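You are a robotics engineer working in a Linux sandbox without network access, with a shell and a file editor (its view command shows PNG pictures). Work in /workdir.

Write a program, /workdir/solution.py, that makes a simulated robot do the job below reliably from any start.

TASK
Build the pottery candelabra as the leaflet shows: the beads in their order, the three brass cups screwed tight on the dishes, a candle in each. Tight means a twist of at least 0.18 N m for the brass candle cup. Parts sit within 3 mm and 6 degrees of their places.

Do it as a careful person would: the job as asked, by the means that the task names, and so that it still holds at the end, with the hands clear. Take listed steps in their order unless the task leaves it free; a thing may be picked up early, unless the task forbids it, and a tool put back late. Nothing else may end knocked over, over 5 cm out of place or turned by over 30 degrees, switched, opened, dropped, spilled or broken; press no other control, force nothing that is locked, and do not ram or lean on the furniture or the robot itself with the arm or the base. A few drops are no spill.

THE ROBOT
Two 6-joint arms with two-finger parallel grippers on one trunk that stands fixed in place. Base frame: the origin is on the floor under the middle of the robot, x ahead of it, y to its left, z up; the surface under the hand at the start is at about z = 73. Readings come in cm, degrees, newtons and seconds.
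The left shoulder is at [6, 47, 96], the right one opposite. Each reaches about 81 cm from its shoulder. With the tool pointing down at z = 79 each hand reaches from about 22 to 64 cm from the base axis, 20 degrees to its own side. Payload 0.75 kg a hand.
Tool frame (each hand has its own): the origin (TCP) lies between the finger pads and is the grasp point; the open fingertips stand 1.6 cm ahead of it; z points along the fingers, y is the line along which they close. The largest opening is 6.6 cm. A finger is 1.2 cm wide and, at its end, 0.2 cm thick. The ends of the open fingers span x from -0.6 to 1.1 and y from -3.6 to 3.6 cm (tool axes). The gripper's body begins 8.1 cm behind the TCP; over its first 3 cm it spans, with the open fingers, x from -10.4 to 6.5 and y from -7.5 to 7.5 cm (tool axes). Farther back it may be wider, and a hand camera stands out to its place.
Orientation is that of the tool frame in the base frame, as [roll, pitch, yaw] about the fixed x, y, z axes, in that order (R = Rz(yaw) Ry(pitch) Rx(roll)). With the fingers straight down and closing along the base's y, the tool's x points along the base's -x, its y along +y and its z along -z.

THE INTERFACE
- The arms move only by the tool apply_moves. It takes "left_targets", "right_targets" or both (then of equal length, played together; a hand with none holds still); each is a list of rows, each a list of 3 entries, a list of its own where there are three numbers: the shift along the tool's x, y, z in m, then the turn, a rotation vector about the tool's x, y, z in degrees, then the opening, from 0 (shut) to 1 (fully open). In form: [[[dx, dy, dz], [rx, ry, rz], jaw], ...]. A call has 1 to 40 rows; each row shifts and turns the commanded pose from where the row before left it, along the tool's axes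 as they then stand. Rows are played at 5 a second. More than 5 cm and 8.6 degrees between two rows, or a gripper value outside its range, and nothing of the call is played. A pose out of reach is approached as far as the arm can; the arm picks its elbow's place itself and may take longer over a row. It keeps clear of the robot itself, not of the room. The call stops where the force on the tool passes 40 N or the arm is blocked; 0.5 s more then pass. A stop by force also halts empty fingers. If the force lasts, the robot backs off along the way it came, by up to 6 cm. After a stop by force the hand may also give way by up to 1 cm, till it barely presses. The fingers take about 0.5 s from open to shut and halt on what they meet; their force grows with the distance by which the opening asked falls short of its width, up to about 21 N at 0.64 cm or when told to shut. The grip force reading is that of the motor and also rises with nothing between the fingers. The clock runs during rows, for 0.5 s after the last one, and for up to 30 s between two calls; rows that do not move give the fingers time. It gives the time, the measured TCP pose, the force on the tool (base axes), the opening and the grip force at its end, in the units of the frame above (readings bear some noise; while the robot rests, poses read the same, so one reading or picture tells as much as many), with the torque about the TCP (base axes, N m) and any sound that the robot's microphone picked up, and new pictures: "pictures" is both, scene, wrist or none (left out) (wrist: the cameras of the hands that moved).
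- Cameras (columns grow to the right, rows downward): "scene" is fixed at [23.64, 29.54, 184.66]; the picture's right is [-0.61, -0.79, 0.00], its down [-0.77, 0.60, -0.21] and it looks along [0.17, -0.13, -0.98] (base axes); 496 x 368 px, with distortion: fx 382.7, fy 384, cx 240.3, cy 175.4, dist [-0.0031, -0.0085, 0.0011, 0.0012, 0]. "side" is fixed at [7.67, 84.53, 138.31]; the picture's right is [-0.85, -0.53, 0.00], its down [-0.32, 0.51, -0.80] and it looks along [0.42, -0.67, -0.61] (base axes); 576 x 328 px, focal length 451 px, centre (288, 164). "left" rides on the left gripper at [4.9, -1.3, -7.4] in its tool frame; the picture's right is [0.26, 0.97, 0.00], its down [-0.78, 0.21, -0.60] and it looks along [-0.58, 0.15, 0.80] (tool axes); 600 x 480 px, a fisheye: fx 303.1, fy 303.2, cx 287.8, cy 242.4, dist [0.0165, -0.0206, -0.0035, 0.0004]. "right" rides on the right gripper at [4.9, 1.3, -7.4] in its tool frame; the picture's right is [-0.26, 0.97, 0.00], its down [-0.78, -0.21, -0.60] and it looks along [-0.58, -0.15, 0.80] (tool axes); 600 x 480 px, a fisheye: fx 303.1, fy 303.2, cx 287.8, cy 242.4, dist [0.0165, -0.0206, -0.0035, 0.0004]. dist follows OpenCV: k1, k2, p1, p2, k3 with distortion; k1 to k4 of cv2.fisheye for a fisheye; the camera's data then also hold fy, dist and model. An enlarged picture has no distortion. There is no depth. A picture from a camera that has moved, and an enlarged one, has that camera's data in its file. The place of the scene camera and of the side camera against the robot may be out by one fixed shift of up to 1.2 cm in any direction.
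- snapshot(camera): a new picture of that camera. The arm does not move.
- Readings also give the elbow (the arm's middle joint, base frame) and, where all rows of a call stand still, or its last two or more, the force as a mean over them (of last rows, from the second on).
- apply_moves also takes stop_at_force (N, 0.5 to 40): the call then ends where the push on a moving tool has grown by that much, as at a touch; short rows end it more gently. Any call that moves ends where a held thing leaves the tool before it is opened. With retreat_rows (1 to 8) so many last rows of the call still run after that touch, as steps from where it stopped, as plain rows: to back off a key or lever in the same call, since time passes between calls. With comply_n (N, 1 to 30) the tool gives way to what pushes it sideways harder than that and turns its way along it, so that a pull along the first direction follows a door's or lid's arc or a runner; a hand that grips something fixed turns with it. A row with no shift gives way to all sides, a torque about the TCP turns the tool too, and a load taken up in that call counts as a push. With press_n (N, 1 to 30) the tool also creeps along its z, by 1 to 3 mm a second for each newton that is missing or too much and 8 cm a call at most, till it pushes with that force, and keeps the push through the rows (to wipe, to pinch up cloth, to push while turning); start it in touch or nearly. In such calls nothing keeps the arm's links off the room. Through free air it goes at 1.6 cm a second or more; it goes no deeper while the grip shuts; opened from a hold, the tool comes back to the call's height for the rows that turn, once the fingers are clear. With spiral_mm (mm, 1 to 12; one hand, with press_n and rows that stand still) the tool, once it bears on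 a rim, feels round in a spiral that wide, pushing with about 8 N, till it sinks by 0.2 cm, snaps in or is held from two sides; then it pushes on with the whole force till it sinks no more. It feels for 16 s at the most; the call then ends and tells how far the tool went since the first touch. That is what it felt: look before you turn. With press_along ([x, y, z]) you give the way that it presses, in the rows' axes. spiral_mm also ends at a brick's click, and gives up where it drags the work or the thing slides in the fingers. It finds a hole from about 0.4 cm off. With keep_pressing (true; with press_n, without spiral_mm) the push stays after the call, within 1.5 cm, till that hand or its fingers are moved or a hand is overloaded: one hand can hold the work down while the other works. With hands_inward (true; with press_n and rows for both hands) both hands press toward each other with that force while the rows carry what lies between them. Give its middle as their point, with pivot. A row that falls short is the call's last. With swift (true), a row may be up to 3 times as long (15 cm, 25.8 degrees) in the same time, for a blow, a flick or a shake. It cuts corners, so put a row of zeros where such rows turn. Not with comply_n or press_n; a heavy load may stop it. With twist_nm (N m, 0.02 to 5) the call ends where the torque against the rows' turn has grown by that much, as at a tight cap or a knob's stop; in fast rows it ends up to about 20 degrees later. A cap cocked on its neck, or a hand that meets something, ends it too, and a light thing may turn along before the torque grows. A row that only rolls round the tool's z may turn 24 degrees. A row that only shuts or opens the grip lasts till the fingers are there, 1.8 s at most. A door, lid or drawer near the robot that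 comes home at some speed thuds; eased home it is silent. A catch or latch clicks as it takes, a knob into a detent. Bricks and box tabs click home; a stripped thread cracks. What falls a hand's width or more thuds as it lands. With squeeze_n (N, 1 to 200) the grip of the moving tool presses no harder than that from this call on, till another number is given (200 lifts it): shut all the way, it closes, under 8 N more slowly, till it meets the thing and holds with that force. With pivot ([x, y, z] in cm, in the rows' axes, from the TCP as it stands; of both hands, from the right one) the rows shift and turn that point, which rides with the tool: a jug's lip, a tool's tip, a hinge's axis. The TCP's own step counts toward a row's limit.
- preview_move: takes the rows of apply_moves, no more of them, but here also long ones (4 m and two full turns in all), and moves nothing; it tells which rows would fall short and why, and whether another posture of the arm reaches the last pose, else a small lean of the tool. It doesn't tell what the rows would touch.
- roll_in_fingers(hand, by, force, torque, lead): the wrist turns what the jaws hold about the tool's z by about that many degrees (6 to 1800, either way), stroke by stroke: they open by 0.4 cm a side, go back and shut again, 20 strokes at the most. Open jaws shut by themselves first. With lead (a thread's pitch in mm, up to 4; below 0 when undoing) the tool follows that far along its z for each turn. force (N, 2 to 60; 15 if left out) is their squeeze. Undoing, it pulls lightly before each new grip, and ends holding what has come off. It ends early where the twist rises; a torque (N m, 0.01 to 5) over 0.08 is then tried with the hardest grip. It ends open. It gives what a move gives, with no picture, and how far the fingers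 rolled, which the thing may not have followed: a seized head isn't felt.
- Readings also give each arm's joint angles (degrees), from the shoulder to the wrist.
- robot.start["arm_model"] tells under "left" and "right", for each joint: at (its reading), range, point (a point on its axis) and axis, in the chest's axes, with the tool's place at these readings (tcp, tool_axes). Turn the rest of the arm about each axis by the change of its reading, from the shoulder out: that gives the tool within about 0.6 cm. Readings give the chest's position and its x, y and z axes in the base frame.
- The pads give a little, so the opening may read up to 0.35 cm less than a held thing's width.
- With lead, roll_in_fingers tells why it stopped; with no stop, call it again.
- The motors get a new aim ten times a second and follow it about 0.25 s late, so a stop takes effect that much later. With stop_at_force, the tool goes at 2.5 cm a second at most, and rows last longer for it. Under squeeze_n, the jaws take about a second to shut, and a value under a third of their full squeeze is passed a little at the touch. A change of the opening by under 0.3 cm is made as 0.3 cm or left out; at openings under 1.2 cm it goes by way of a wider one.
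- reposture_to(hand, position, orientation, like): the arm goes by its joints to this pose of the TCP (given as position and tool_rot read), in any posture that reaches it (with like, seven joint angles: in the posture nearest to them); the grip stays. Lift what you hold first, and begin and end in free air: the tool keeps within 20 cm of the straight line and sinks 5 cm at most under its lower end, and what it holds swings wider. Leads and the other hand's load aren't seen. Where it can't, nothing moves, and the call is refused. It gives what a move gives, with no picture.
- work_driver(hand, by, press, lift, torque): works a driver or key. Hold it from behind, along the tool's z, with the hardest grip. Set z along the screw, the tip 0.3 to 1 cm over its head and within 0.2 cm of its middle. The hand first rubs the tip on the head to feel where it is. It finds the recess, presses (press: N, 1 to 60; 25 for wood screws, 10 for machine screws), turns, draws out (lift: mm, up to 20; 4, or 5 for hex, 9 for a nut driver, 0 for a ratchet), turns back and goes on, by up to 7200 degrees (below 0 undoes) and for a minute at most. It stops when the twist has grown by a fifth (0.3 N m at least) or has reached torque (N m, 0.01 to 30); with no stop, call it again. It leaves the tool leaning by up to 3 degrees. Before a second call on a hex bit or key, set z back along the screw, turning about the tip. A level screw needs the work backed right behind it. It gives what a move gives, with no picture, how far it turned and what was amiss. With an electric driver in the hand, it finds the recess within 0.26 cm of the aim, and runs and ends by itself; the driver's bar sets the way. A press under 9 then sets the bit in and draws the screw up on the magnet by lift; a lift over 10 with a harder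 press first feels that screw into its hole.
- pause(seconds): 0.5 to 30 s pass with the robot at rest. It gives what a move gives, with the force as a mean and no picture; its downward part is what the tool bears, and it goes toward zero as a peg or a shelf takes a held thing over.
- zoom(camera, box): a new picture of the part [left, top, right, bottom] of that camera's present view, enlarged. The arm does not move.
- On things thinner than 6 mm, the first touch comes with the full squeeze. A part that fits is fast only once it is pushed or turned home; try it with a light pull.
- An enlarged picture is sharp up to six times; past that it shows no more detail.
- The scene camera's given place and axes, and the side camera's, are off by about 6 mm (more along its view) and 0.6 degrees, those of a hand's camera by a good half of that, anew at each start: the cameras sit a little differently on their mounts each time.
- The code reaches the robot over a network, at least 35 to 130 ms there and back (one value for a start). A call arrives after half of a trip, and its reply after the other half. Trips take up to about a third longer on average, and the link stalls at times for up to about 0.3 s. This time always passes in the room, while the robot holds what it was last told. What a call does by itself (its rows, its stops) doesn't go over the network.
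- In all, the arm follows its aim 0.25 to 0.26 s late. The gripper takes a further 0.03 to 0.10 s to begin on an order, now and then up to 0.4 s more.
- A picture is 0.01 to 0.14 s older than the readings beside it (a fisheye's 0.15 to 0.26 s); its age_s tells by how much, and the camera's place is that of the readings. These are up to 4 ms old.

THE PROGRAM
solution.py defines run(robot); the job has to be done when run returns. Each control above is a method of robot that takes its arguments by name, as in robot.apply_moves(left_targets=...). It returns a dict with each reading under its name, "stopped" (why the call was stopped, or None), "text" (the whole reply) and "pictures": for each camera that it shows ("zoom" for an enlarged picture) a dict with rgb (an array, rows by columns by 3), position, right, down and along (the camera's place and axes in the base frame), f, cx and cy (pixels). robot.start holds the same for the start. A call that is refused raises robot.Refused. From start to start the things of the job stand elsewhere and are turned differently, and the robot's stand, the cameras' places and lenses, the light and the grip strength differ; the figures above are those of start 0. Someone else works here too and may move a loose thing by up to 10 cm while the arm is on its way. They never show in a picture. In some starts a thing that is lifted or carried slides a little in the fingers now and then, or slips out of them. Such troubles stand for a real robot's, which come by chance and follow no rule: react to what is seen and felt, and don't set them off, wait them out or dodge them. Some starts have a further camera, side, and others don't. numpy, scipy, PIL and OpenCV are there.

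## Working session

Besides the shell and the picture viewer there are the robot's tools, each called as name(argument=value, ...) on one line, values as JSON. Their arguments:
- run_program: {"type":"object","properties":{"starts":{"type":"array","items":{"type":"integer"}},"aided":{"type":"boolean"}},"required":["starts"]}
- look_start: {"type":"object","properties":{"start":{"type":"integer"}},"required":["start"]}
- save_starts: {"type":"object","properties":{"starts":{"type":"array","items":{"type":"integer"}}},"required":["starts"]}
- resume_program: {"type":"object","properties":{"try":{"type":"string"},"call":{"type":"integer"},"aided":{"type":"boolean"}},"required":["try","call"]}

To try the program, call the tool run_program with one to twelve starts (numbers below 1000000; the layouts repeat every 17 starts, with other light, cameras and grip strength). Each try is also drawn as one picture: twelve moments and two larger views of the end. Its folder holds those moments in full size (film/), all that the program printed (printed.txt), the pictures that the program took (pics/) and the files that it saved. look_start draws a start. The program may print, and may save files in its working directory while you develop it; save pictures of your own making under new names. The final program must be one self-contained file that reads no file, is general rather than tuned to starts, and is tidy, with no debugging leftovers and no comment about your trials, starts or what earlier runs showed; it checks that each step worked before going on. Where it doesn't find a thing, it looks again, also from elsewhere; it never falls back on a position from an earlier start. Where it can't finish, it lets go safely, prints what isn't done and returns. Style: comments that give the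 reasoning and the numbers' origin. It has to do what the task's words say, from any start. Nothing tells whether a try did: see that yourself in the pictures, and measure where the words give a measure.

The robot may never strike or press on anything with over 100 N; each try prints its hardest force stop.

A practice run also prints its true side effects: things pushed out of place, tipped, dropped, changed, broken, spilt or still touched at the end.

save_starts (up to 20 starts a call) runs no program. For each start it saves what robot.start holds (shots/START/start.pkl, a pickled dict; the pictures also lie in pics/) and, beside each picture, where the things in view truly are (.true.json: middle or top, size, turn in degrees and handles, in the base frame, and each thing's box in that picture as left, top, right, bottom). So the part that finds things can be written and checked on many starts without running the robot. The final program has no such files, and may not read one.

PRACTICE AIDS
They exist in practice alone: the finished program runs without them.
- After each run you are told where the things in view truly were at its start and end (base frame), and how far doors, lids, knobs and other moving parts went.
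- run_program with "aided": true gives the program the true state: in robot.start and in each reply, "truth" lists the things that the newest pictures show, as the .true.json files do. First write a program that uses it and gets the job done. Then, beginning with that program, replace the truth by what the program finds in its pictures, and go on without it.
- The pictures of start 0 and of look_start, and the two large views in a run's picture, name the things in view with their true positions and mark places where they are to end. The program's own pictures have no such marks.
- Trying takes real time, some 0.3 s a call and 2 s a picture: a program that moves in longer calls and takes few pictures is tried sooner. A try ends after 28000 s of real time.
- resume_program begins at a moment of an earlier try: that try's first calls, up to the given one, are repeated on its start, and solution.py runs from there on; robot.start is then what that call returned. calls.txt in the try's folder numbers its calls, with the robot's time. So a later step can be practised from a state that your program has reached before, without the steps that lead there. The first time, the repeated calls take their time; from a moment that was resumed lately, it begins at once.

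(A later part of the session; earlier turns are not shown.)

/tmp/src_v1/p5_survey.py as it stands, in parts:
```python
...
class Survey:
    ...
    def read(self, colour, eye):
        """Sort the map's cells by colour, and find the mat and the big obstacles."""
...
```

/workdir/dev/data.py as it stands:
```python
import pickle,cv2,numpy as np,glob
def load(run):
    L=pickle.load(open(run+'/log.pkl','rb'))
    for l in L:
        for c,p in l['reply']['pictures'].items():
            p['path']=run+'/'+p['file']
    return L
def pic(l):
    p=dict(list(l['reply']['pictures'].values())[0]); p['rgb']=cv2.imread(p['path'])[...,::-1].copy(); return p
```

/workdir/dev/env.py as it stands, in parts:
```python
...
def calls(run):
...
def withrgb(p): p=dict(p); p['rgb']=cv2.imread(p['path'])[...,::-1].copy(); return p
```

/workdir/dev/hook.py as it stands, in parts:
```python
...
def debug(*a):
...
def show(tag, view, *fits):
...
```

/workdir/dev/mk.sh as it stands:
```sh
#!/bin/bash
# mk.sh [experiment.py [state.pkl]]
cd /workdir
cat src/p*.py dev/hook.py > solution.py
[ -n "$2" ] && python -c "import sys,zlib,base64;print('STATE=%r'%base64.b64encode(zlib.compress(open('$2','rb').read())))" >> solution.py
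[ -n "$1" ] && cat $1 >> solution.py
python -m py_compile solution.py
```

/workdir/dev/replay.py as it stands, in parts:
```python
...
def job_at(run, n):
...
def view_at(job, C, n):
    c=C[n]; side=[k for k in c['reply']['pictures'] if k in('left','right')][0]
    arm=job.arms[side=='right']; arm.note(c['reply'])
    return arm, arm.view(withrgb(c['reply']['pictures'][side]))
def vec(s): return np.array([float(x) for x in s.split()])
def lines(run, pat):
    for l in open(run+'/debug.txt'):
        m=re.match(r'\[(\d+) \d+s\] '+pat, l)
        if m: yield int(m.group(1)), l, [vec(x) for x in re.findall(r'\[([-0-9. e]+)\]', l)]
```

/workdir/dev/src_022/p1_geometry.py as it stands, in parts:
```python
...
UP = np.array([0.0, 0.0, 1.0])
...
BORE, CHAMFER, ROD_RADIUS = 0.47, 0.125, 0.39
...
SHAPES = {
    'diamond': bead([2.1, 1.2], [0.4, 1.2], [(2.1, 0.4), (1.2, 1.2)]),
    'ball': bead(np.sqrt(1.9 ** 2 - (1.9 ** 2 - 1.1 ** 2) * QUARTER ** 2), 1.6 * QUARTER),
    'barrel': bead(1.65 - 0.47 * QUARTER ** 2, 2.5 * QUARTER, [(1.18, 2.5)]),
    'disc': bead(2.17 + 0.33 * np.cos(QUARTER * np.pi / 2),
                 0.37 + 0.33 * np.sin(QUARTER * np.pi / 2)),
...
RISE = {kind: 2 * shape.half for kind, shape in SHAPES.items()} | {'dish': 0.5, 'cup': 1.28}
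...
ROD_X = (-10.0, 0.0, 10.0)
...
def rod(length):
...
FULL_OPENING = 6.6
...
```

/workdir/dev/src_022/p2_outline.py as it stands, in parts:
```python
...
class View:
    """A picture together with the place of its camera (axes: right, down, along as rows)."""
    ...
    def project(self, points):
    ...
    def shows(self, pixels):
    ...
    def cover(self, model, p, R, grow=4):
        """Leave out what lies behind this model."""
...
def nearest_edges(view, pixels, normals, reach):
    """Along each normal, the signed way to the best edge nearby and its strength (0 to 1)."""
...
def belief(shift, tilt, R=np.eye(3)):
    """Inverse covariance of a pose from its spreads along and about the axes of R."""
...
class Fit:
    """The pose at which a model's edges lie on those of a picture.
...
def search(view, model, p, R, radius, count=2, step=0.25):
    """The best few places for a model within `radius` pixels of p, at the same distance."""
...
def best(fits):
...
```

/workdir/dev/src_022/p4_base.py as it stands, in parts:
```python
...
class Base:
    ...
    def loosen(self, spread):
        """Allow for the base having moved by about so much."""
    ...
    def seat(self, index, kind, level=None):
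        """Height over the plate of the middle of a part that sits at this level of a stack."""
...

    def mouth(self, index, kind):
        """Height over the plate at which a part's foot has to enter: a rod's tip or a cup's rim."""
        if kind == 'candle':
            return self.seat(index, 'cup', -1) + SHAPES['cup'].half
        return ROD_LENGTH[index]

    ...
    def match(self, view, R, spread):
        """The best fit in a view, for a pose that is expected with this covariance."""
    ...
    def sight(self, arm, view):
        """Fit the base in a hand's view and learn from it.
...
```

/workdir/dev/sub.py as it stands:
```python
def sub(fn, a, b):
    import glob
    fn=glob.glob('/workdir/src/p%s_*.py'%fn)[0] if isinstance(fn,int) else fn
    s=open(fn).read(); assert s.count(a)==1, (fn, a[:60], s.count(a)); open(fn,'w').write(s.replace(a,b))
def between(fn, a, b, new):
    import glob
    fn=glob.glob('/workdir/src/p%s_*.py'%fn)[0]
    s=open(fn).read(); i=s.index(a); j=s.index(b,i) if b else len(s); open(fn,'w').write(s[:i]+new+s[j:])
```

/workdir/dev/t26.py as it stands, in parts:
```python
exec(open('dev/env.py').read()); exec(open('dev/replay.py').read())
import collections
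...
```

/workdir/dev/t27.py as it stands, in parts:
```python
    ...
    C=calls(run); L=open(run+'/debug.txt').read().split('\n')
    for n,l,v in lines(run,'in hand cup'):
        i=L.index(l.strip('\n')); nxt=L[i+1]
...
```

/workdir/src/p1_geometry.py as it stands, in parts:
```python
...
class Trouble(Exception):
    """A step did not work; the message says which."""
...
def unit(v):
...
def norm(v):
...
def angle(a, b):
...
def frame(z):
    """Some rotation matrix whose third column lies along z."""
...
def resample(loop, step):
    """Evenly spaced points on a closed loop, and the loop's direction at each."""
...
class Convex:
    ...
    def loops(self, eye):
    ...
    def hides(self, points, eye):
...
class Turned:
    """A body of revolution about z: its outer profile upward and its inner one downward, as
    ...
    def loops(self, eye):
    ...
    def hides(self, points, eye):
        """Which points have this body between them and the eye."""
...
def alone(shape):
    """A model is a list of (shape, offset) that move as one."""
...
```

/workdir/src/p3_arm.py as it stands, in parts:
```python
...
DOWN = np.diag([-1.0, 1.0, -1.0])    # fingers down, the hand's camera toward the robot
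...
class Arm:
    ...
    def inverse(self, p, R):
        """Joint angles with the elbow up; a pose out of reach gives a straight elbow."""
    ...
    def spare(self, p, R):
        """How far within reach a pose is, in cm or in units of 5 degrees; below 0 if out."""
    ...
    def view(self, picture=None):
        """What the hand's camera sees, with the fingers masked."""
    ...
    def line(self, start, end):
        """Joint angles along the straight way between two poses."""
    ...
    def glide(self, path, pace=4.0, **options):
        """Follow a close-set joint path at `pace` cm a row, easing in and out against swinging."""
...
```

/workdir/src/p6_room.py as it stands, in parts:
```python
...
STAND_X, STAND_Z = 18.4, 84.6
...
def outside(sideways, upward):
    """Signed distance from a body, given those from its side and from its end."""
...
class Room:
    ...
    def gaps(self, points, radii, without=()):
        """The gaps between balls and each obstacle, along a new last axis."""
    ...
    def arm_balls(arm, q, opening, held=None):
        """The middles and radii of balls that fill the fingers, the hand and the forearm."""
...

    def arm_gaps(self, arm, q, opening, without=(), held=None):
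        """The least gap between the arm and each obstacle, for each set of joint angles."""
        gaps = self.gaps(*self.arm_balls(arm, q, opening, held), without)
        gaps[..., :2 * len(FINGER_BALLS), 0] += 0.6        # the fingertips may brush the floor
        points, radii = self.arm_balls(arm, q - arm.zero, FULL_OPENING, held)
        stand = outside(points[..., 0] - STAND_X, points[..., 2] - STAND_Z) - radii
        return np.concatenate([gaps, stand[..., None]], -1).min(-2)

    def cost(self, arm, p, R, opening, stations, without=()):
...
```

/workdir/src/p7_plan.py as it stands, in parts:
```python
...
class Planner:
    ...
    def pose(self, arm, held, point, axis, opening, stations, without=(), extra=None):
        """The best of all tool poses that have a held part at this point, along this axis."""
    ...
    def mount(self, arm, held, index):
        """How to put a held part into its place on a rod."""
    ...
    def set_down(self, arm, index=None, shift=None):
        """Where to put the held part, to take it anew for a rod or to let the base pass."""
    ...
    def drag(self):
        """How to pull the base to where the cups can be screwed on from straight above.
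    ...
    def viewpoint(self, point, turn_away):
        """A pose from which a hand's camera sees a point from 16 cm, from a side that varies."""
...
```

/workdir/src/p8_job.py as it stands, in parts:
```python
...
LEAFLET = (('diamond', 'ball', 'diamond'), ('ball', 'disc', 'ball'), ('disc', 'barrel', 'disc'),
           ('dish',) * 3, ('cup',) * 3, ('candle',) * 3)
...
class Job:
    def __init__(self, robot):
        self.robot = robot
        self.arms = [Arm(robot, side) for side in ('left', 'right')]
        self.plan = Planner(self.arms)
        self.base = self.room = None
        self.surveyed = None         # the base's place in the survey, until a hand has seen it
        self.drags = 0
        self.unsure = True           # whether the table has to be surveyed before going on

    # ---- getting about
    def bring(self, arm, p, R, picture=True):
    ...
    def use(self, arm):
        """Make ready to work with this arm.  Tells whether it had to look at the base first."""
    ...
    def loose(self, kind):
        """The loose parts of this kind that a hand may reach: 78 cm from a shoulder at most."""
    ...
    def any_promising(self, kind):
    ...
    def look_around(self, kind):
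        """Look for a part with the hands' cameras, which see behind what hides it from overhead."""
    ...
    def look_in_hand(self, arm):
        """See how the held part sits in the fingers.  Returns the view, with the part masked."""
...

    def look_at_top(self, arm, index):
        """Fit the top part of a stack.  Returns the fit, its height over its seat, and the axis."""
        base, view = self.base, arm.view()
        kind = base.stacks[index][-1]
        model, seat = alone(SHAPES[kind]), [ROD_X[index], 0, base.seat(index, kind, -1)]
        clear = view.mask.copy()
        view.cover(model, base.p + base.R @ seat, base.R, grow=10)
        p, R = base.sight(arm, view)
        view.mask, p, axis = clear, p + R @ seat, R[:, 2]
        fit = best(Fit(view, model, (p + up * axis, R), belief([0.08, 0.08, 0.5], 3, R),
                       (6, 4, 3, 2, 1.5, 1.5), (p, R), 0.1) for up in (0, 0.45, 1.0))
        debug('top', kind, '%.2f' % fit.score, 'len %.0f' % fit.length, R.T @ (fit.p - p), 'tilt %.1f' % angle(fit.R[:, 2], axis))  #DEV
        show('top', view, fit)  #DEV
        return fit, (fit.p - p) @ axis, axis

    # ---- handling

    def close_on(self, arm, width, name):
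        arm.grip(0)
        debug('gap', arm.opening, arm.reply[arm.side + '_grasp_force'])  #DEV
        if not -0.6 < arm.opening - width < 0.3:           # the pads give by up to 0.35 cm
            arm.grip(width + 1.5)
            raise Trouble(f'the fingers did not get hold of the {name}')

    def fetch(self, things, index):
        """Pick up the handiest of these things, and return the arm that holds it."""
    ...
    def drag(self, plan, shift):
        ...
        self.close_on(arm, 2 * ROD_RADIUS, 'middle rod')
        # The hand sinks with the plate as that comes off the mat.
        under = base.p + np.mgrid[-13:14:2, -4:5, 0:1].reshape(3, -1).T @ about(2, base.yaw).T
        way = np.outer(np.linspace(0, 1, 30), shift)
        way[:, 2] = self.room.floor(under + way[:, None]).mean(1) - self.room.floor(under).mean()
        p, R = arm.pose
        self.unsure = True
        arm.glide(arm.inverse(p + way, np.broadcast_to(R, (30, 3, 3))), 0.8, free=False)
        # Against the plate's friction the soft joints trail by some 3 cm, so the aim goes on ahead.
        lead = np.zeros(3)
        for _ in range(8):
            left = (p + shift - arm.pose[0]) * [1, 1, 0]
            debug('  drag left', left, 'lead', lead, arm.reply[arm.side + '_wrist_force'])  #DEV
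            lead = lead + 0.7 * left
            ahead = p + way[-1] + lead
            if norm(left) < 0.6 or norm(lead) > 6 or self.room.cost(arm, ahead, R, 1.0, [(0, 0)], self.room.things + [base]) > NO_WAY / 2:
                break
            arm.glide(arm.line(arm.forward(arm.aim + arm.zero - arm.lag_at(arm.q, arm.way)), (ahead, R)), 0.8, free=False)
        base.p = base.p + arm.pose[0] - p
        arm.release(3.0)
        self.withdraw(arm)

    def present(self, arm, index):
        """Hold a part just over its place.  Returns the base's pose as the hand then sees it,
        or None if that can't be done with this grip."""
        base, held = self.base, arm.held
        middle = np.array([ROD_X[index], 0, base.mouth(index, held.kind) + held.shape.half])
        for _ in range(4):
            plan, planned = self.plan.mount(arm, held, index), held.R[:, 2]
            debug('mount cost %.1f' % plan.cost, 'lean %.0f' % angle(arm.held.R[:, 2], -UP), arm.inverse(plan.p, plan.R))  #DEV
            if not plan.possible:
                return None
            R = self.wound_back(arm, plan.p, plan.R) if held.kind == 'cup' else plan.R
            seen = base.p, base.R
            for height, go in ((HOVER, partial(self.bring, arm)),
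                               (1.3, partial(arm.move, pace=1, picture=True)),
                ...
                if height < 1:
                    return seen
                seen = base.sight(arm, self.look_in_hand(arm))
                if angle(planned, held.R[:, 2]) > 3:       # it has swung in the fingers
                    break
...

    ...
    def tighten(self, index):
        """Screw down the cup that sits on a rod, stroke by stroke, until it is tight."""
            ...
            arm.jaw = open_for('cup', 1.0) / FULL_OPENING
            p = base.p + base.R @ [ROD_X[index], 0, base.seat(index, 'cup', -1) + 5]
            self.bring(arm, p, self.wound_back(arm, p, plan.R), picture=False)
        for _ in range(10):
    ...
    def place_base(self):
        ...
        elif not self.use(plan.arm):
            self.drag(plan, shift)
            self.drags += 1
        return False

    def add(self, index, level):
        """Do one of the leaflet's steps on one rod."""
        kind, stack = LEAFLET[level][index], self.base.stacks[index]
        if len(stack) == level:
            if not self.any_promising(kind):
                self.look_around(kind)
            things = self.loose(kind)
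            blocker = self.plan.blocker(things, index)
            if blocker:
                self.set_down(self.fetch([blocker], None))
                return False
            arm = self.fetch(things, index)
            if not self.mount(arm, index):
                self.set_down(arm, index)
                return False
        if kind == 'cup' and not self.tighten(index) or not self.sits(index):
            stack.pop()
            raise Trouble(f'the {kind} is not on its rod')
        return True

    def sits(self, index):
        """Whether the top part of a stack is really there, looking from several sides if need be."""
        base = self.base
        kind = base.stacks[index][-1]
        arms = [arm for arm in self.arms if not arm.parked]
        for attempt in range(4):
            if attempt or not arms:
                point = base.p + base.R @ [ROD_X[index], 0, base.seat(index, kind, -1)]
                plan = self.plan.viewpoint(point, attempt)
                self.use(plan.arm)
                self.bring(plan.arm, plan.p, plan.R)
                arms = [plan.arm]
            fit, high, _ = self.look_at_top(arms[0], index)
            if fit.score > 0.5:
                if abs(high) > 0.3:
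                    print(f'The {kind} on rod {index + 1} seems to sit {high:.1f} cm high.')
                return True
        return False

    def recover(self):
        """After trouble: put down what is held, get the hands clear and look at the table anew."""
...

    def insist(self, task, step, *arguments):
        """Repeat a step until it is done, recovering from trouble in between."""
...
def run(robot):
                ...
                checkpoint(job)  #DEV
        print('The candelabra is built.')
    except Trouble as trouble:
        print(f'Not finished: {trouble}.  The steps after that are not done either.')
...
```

```bash
cd /workdir && cat > /tmp/ed.py <<'E'
exec(open('/workdir/dev/sub.py').read())
between(8, "        # Against the plate's friction", "        base.p = base.p + arm.pose[0] - p", '''        # Against the plate's friction the soft joints trail by some 4 cm, so the aim goes on ahead.
        goal = ahead = p + way[-1]
        for _ in range(6):
            left = (goal - arm.pose[0]) * [1, 1, 0]
            debug('  drag left', left, 'lead', ahead - goal, arm.reply[arm.side + '_wrist_force'])  #DEV
            path, ahead = arm.line((ahead, R), (ahead + 0.8 * left, R)), ahead + 0.8 * left
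            if (norm(left) < 0.6 or norm(ahead - goal) > 7 or arm.spare(ahead, R) < 0
                    or self.room.stand_gap(arm, path).min() < 0):
                break
            arm.glide(path, 0.8, free=False)
''')
sub(8, """            self.drag(plan, shift)
            self.drags += 1
""", """            self.drag(plan, shift)
""")
sub(8, """        self.unsure = True
        arm.glide(arm.inverse(p + way""", """        self.unsure, self.drags = True, self.drags + 1
        arm.glide(arm.inverse(p + way""")
sub(6, '''        points, radii = self.arm_balls(arm, q - arm.zero, FULL_OPENING, held)
        stand = outside(points[..., 0] - STAND_X, points[..., 2] - STAND_Z) - radii
        return np.concatenate([gaps, stand[..., None]], -1).min(-2)
''', '''        return np.concatenate([gaps.min(-2), self.stand_gap(arm, q, held)[..., None]], -1)
''')
sub(6, '''    def arm_gaps(''', '''    def stand_gap(self, arm, q, held=None):
        points, radii = self.arm_balls(arm, q - arm.zero, FULL_OPENING, held)
        return (outside(points[..., 0] - STAND_X, points[..., 2] - STAND_Z) - radii).min(-1)

    def arm_gaps(''')
between(8, "    def add(self, index, level):", "    def recover(self):", '''    def add(self, index, level):
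        """Do one of the leaflet's steps on one rod."""
        kind, stack = LEAFLET[level][index], self.base.stacks[index]
        if len(stack) < level or self.unchecked[index] and len(stack) == level:
            self.add(index, level - 1)
            return False
        if len(stack) == level:
            if not self.any_promising(kind):
                self.look_around(kind)
            things = self.loose(kind)
            blocker = self.plan.blocker(things, index)
            if blocker:
                self.set_down(self.fetch([blocker], None))
                return False
            arm = self.fetch(things, index)
            if not self.mount(arm, index):
                self.set_down(arm, index)
                return False
        if kind == 'cup' and not self.tighten(index) or not self.sits(index):
            stack.pop()
            raise Trouble(f'the {kind} is not on its rod')
        return True

    def sits(self, index):
        """Whether the top part of a stack is really there, looking from several sides if need be."""
        base = self.base
        kind = base.stacks[index][-1]
        point = base.p + base.R @ [ROD_X[index], 0, base.seat(index, kind, -1)]
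        arms = [arm for arm in self.arms if not arm.parked and norm(arm.pose[0] - point) < 12]
        misses = 0
        for attempt in range(5):
            if attempt or not arms:
                plan = self.plan.viewpoint(point, attempt)
                self.use(plan.arm)
                self.bring(plan.arm, plan.p, plan.R)
                arms = [plan.arm]
            try:
                fit, high, _ = self.look_at_top(arms[0], index)
            except Trouble:                                # too little of the base showed
                continue
            if fit.score > 0.5:
                if abs(high) > 0.3:
                    print(f'The {kind} on rod {index + 1} seems to sit {high:.1f} cm high.')
                return True
            misses += 1
        if misses < 3:
            raise Trouble('the base is not where it was expected')
        return False

''')
E
python /tmp/ed.py; grep -h "^\[[0-9]* [0-9]*s\] top" runs/022_start*/debug.txt | awk '{print $4, $5}' | sort | awk '{a[$1]=a[$1]" "$2} END{for(k in a) print k, a[k]}' | cut -c1-400
```

```text
barrel  0.63 0.70 0.71 0.71 0.72 0.75 0.76 0.78
dish  0.52 0.52 0.53 0.55 0.56 0.56 0.56 0.56 0.58 0.60 0.60 0.62 0.62 0.65 0.65 0.67 0.67 0.68 0.68 0.70 0.71 0.72 0.72 0.73
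ball  0.62 0.67 0.68 0.68 0.69 0.69 0.69 0.70 0.70 0.70 0.71 0.71 0.71 0.72 0.73 0.74 0.74 0.75 0.75 0.75 0.77 0.78 0.81 0.81
diamond  0.67 0.73 0.73 0.74 0.75 0.76 0.77 0.77 0.78 0.78 0.79 0.79 0.80 0.80 0.83 0.85
candle  0.56 0.59 0.60 0.61 0.63 0.66 0.68 0.69 0.69 0.70 0.72 0.72 0.72 0.72 0.74 0.74 0.77 0.78 0.78 0.80 0.82
cup  0.53 0.60 0.65 0.65 0.66 0.67 0.67 0.67 0.67 0.67 0.68 0.68 0.68 0.69 0.69 0.69 0.69 0.69 0.69 0.70 0.70 0.70 0.70 0.70 0.70 0.70 0.70 0.70 0.70 0.70 0.71 0.71 0.71 0.71 0.71 0.71 0.71 0.71 0.71 0.71 0.71 0.72 0.72 0.72 0.72 0.72 0.72 0.72 0.72 0.72 0.72 0.73 0.73 0.73 0.73 0.73 0.73 0.73 0.73 0.73 0.74 0.74 0.74 0.74 0.74 0.74 0.74 0.74 0.74 0.75 0.75 0.75 0.75 0.75 0.75 0.75 0.75 0.75 0.76 
disc  0.16 0.18 0.19 0.20 0.57 0.63 0.64 0.68 0.72 0.72 0.73 0.75 0.76 0.76 0.77 0.77 0.77 0.78 0.78 0.78 0.79 0.79 0.79 0.80 0.80 0.81 0.83 0.84
```

```bash
cd /workdir && cat > dev/t28.py <<'E'
exec(open('dev/env.py').read()); exec(open('dev/replay.py').read())
# views of stacks' tops: true and false scores for the next part
D=[]
for run in sorted(glob.glob('runs/022_start[014567]'))+['runs/022_start26']:
    C=calls(run); L=open(run+'/debug.txt').read().split('\n'); rod=None
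    for i,l in enumerate(L):
        m=re.search(r'put a (\w+) on rod (\d)',l)
        if m: kind,rod=m.group(1),int(m.group(2))-1
        m=re.match(r'\[(\d+) \d+s\] (top (\w+) 0.[5-9]|in hand cup)',l)
        if not m or (m.group(2)=='in hand cup' and 'sight' not in L[i+1]): continue
        n=int(m.group(1)); job=job_at(run,n); arm,view=view_at(job,C,n); b=job.base
        if m.group(3): 
            if m.group(3)!=kind: continue
            b.stacks[rod]=[LEAFLET[k][rod] for k in range([x[rod] for x in LEAFLET].index(kind) +1)] if kind!='ball' and kind!='disc' else b.stacks[rod]+[kind]
        else:
            v=[vec(x) for x in re.findall(r'\[([-0-9. e]+)\]', l)]; p,R=arm.pose; view.cover(alone(SHAPES['cup']),p+R@v[0],R@DOWN.T)
        b.loosen([1,1,.2,1,1,4])
        try: p,R=b.sight(arm,view)
        except Trouble: continue
        D.append(dict(run=run,n=n,tag='top' if m.group(3) else 'present',rod=rod,stacks=[list(s) for s in b.stacks],p=p,R=R,eye=view.eye,axes=view.axes,pic=C[n]['reply']['pictures'][arm.side],mask=np.packbits(view.mask>0)))
pickle.dump(D,open('dev/top.pkl','wb')); print(len(D))
E
time python dev/t28.py | tail -1
```

```text
244
real	4m18.527s
user	4m16.270s
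sys	0m2.386s
```

```bash
cd /workdir && cat > dev/t29.py <<'E'
exec(open('dev/env.py').read())
import collections
D=pickle.load(open('dev/top.pkl','rb'))
def mkview(d):
    v=View(withrgb(d['pic']),d['eye'],d['axes']); v.mask=np.unpackbits(d['mask']).reshape(v.mask.shape); return v
def top(view,d,stack,shape=None):
    kind=stack[-1]; h=sum(RISE[k] for k in stack[:-1])+SHAPES[kind].half; R=d['R']; p=d['p']+R@[ROD_X[d['rod']],0,h]
    return best(Fit(view,alone(shape or SHAPES[kind]),(p+up*R[:,2],R),belief([.08,.08,.5],3,R),(6,4,3,2,1.5,1.5),(p,R),.1) for up in (0,.45,1.)),p
T=collections.defaultdict(list); F=collections.defaultdict(list); rings=collections.defaultdict(list)
outer=[(2.3, -0.65), (2.79, -0.29), (2.9, 0.58), (2.83, 0.65)]; inner=[(2.68, 0.65), (2.6, 0.61), (2.1, -0.15), (BORE, -0.15), (BORE, -0.52),(BORE + CHAMFER, -0.65)]
allr=[(2.83,.65),(2.68,.65),(2.6,.61),(2.1,-.15),(BORE,-.15),(BORE,-.52),(BORE+CHAMFER,-.65)]; full=Turned(outer,inner,allr)
for d in D:
    v=mkview(d); st=d['stacks'][d['rod']]; f,p=top(v,d,st); T[d['tag'],st[-1]].append(f.score)
    if st[-1]=='dish':
        eye=(v.eye-f.p)@f.R
        for j,loop in enumerate(full.loops(eye)):
            P,Tn=resample(loop,.1); s=~full.hides(P,eye) if j else np.ones(len(P),bool)
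            X=P@f.R.T+f.p; px=v.project(X); s&=v.shows(px)
            if s.sum()<4: continue
            X,px=X[s],px[s]; n=unit(v.project(X+Tn[s]@f.R.T*.01)-px)[:,::-1]*[1,-1]; n*=np.sign(((px-v.project(loop.mean(0)@f.R.T+f.p))*n).sum(1))[:,None]
            m,stg=nearest_edges(v,px,n,1.5); rings[j].append((s.sum()*.1,(stg*np.exp(-.5*m**2)).mean(),np.average(m,weights=stg+1e-6)))
    if d['tag']=='top' and len(st)<6:
        nx=LEAFLET[len(st)][d['rod']]; f,p=top(v,d,st+[nx]); F[nx].append((f.score,(f.p-p)[2]))
for k in T: print('true',k,len(T[k]),np.percentile(T[k],[0,10,50,90]))
for k in F: a=np.array(F[k]); print('false',k,len(a),np.percentile(a[:,0],[50,90,100]),'dz of best',a[a[:,0].argsort()[-4:],1])
for j in sorted(rings): print((['sil']+allr)[j],len(rings[j]),np.mean(rings[j],0),np.std(rings[j],0))
E
time python dev/t29.py
```

```text
true ('top', 'diamond') 14 [0.73 0.73 0.77 0.82]
true ('top', 'ball') 21 [0.14 0.15 0.18 0.23]
true ('top', 'disc') 21 [0.22 0.26 0.29 0.36]
true ('top', 'barrel') 7 [0.64 0.67 0.73 0.76]
true ('top', 'dish') 21 [0.52 0.53 0.62 0.71]
true ('present', 'dish') 52 [0.6  0.71 0.8  0.86]
true ('top', 'cup') 87 [0.72 0.76 0.81 0.86]
true ('top', 'candle') 21 [0.59 0.6  0.71 0.77]
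false ball 14 [0.22 0.26 0.27] dz of best [0.46 0.2  0.03 0.94]
false barrel 7 [0.2  0.3  0.33] dz of best [-0.11  0.39  0.48  0.44]
false dish 28 [0.16 0.25 0.4 ] dz of best [-0.11  0.78  0.37  0.24]
false cup 35 [0.19 0.26 0.34] dz of best [-0.61  0.28 -0.01  0.39]
false candle 87 [0.24 0.39 0.46] dz of best [ 0.56  0.77 -0.18  0.63]
sil 73 [14.07  0.84 -0.11] [3.67 0.08 0.12]
(2.83, 0.65) 73 [12.16  0.41  1.19] [3.64 0.12 0.38]
(2.68, 0.65) 73 [11.48  0.21 -1.07] [3.44 0.06 0.89]
(2.6, 0.61) 73 [11.16  0.69  0.12] [3.32 0.16 0.26]
(2.1, -0.15) 73 [9.17 0.67 0.2 ] [2.27 0.18 0.19]
(0.47, -0.15) 47 [2.14 0.81 0.02] [0.84 0.11 0.28]
(0.47, -0.52) 29 [1.12 0.43 0.72] [0.27 0.13 0.73]
(0.595, -0.65) 1 [0.5  0.15 1.17] [0. 0. 0.]
real	0m25.850s
user	0m25.769s
sys	0m0.168s
```

```bash
cd /workdir && cat > /tmp/ed.py <<'E'
exec(open('/workdir/dev/sub.py').read())
between(8, "    def look_at_top(", "    # ---- handling", '''    def fit_top(self, view, index, p, R):
        """Fit the top part of a stack, with the base seen at this pose.

        A part that is there scores over 0.5, and one that is missing under 0.45.
        """
        kind, axis = self.base.stacks[index][-1], R[:, 2]
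        p = p + R @ self.base.top(index)
        fit = best(Fit(view, alone(SHAPES[kind]), (p + up * axis, R), belief([0.08, 0.08, 0.5], 3, R),
                       (6, 4, 3, 2, 1.5, 1.5), (p, R), 0.1) for up in (0, 0.45, 1.0))
        debug('top', kind, '%.2f' % fit.score, 'len %.0f' % fit.length, R.T @ (fit.p - p), 'tilt %.1f' % angle(fit.R[:, 2], axis))  #DEV
        show('top', view, fit)  #DEV
        return fit, (fit.p - p) @ axis, axis

    def look_at_top(self, arm, index):
        """Returns the fit of a stack's top part, its height over its seat, and the rod's axis."""
        base, view = self.base, arm.view()
        clear = view.mask.copy()
        view.cover(alone(SHAPES[base.stacks[index][-1]]), base.p + base.R @ base.top(index), base.R,
                   grow=10)
        seen = base.sight(arm, view)
        view.mask = clear
        return self.fit_top(view, index, *seen)

''')
sub(4, '''    def mouth(self''', '''    def top(self, index):
        """The middle of a stack's top part, in the base's frame."""
        return np.array([ROD_X[index], 0, self.seat(index, self.stacks[index][-1], -1)])

    def mouth(self''')
sub(8, """                seen = base.sight(arm, self.look_in_hand(arm))
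""", """                view = self.look_in_hand(arm)
                seen = base.sight(arm, view)
                # A dish sits just under the rod's tip, so it alone can have been knocked off.
                if (held.kind == 'cup' and index not in self.doubted
                        and self.fit_top(view, index, *seen)[0].score < 0.45):
                    self.doubted.add(index)
                    raise Trouble('the dish does not show under the cup')
""")
sub(8, """        if len(stack) < level or self.unchecked[index] and len(stack) == level:
            self.add(index, level - 1)
            return False
""", """        recheck = kind == 'cup' and len(stack) == level and index in self.doubted
        if (recheck or len(stack) < level) and not self.add(index, level - 1):
            return False
""")
sub(8, """        self.drags = 0
""", """        self.drags = 0
        self.doubted = set()         # the rods whose dish has to be looked for again
""")
sub(8, """        point = base.p + base.R @ [ROD_X[index], 0, base.seat(index, kind, -1)]
        arms = [""", """        point = base.p + base.R @ base.top(index)
        arms = [""")
sub(8, """            p = base.p + base.R @ [ROD_X[index], 0, base.seat(index, 'cup', -1) + 5]
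""", """            p = base.p + base.R @ (base.top(index) + 5 * UP)
""")
sub(8, """        print('The candelabra is built.')
""", """        for index in (0, 2):         # the hands have passed these since they were last seen
            job.insist(f'keep the candle on rod {index + 1}', job.add, index, len(LEAFLET) - 1)
        print('The candelabra is built.')
""")
E
python /tmp/ed.py; bash dev/mk.sh; grep -n "norm(arm.pose\[0\] - point) < 12" src/p8_job.py; grep -h "seems to sit\|Not fin\|held up" runs/022*/printed.txt
```

```text
494:        arms = [arm for arm in self.arms if not arm.parked and norm(arm.pose[0] - point) < 12]
Not finished: could not put a cup on rod 2: the mat and the table do not both show.  The steps after that are not done either.
Not finished: could not bring the base within reach: it takes too many moves.  The steps after that are not done either.
```

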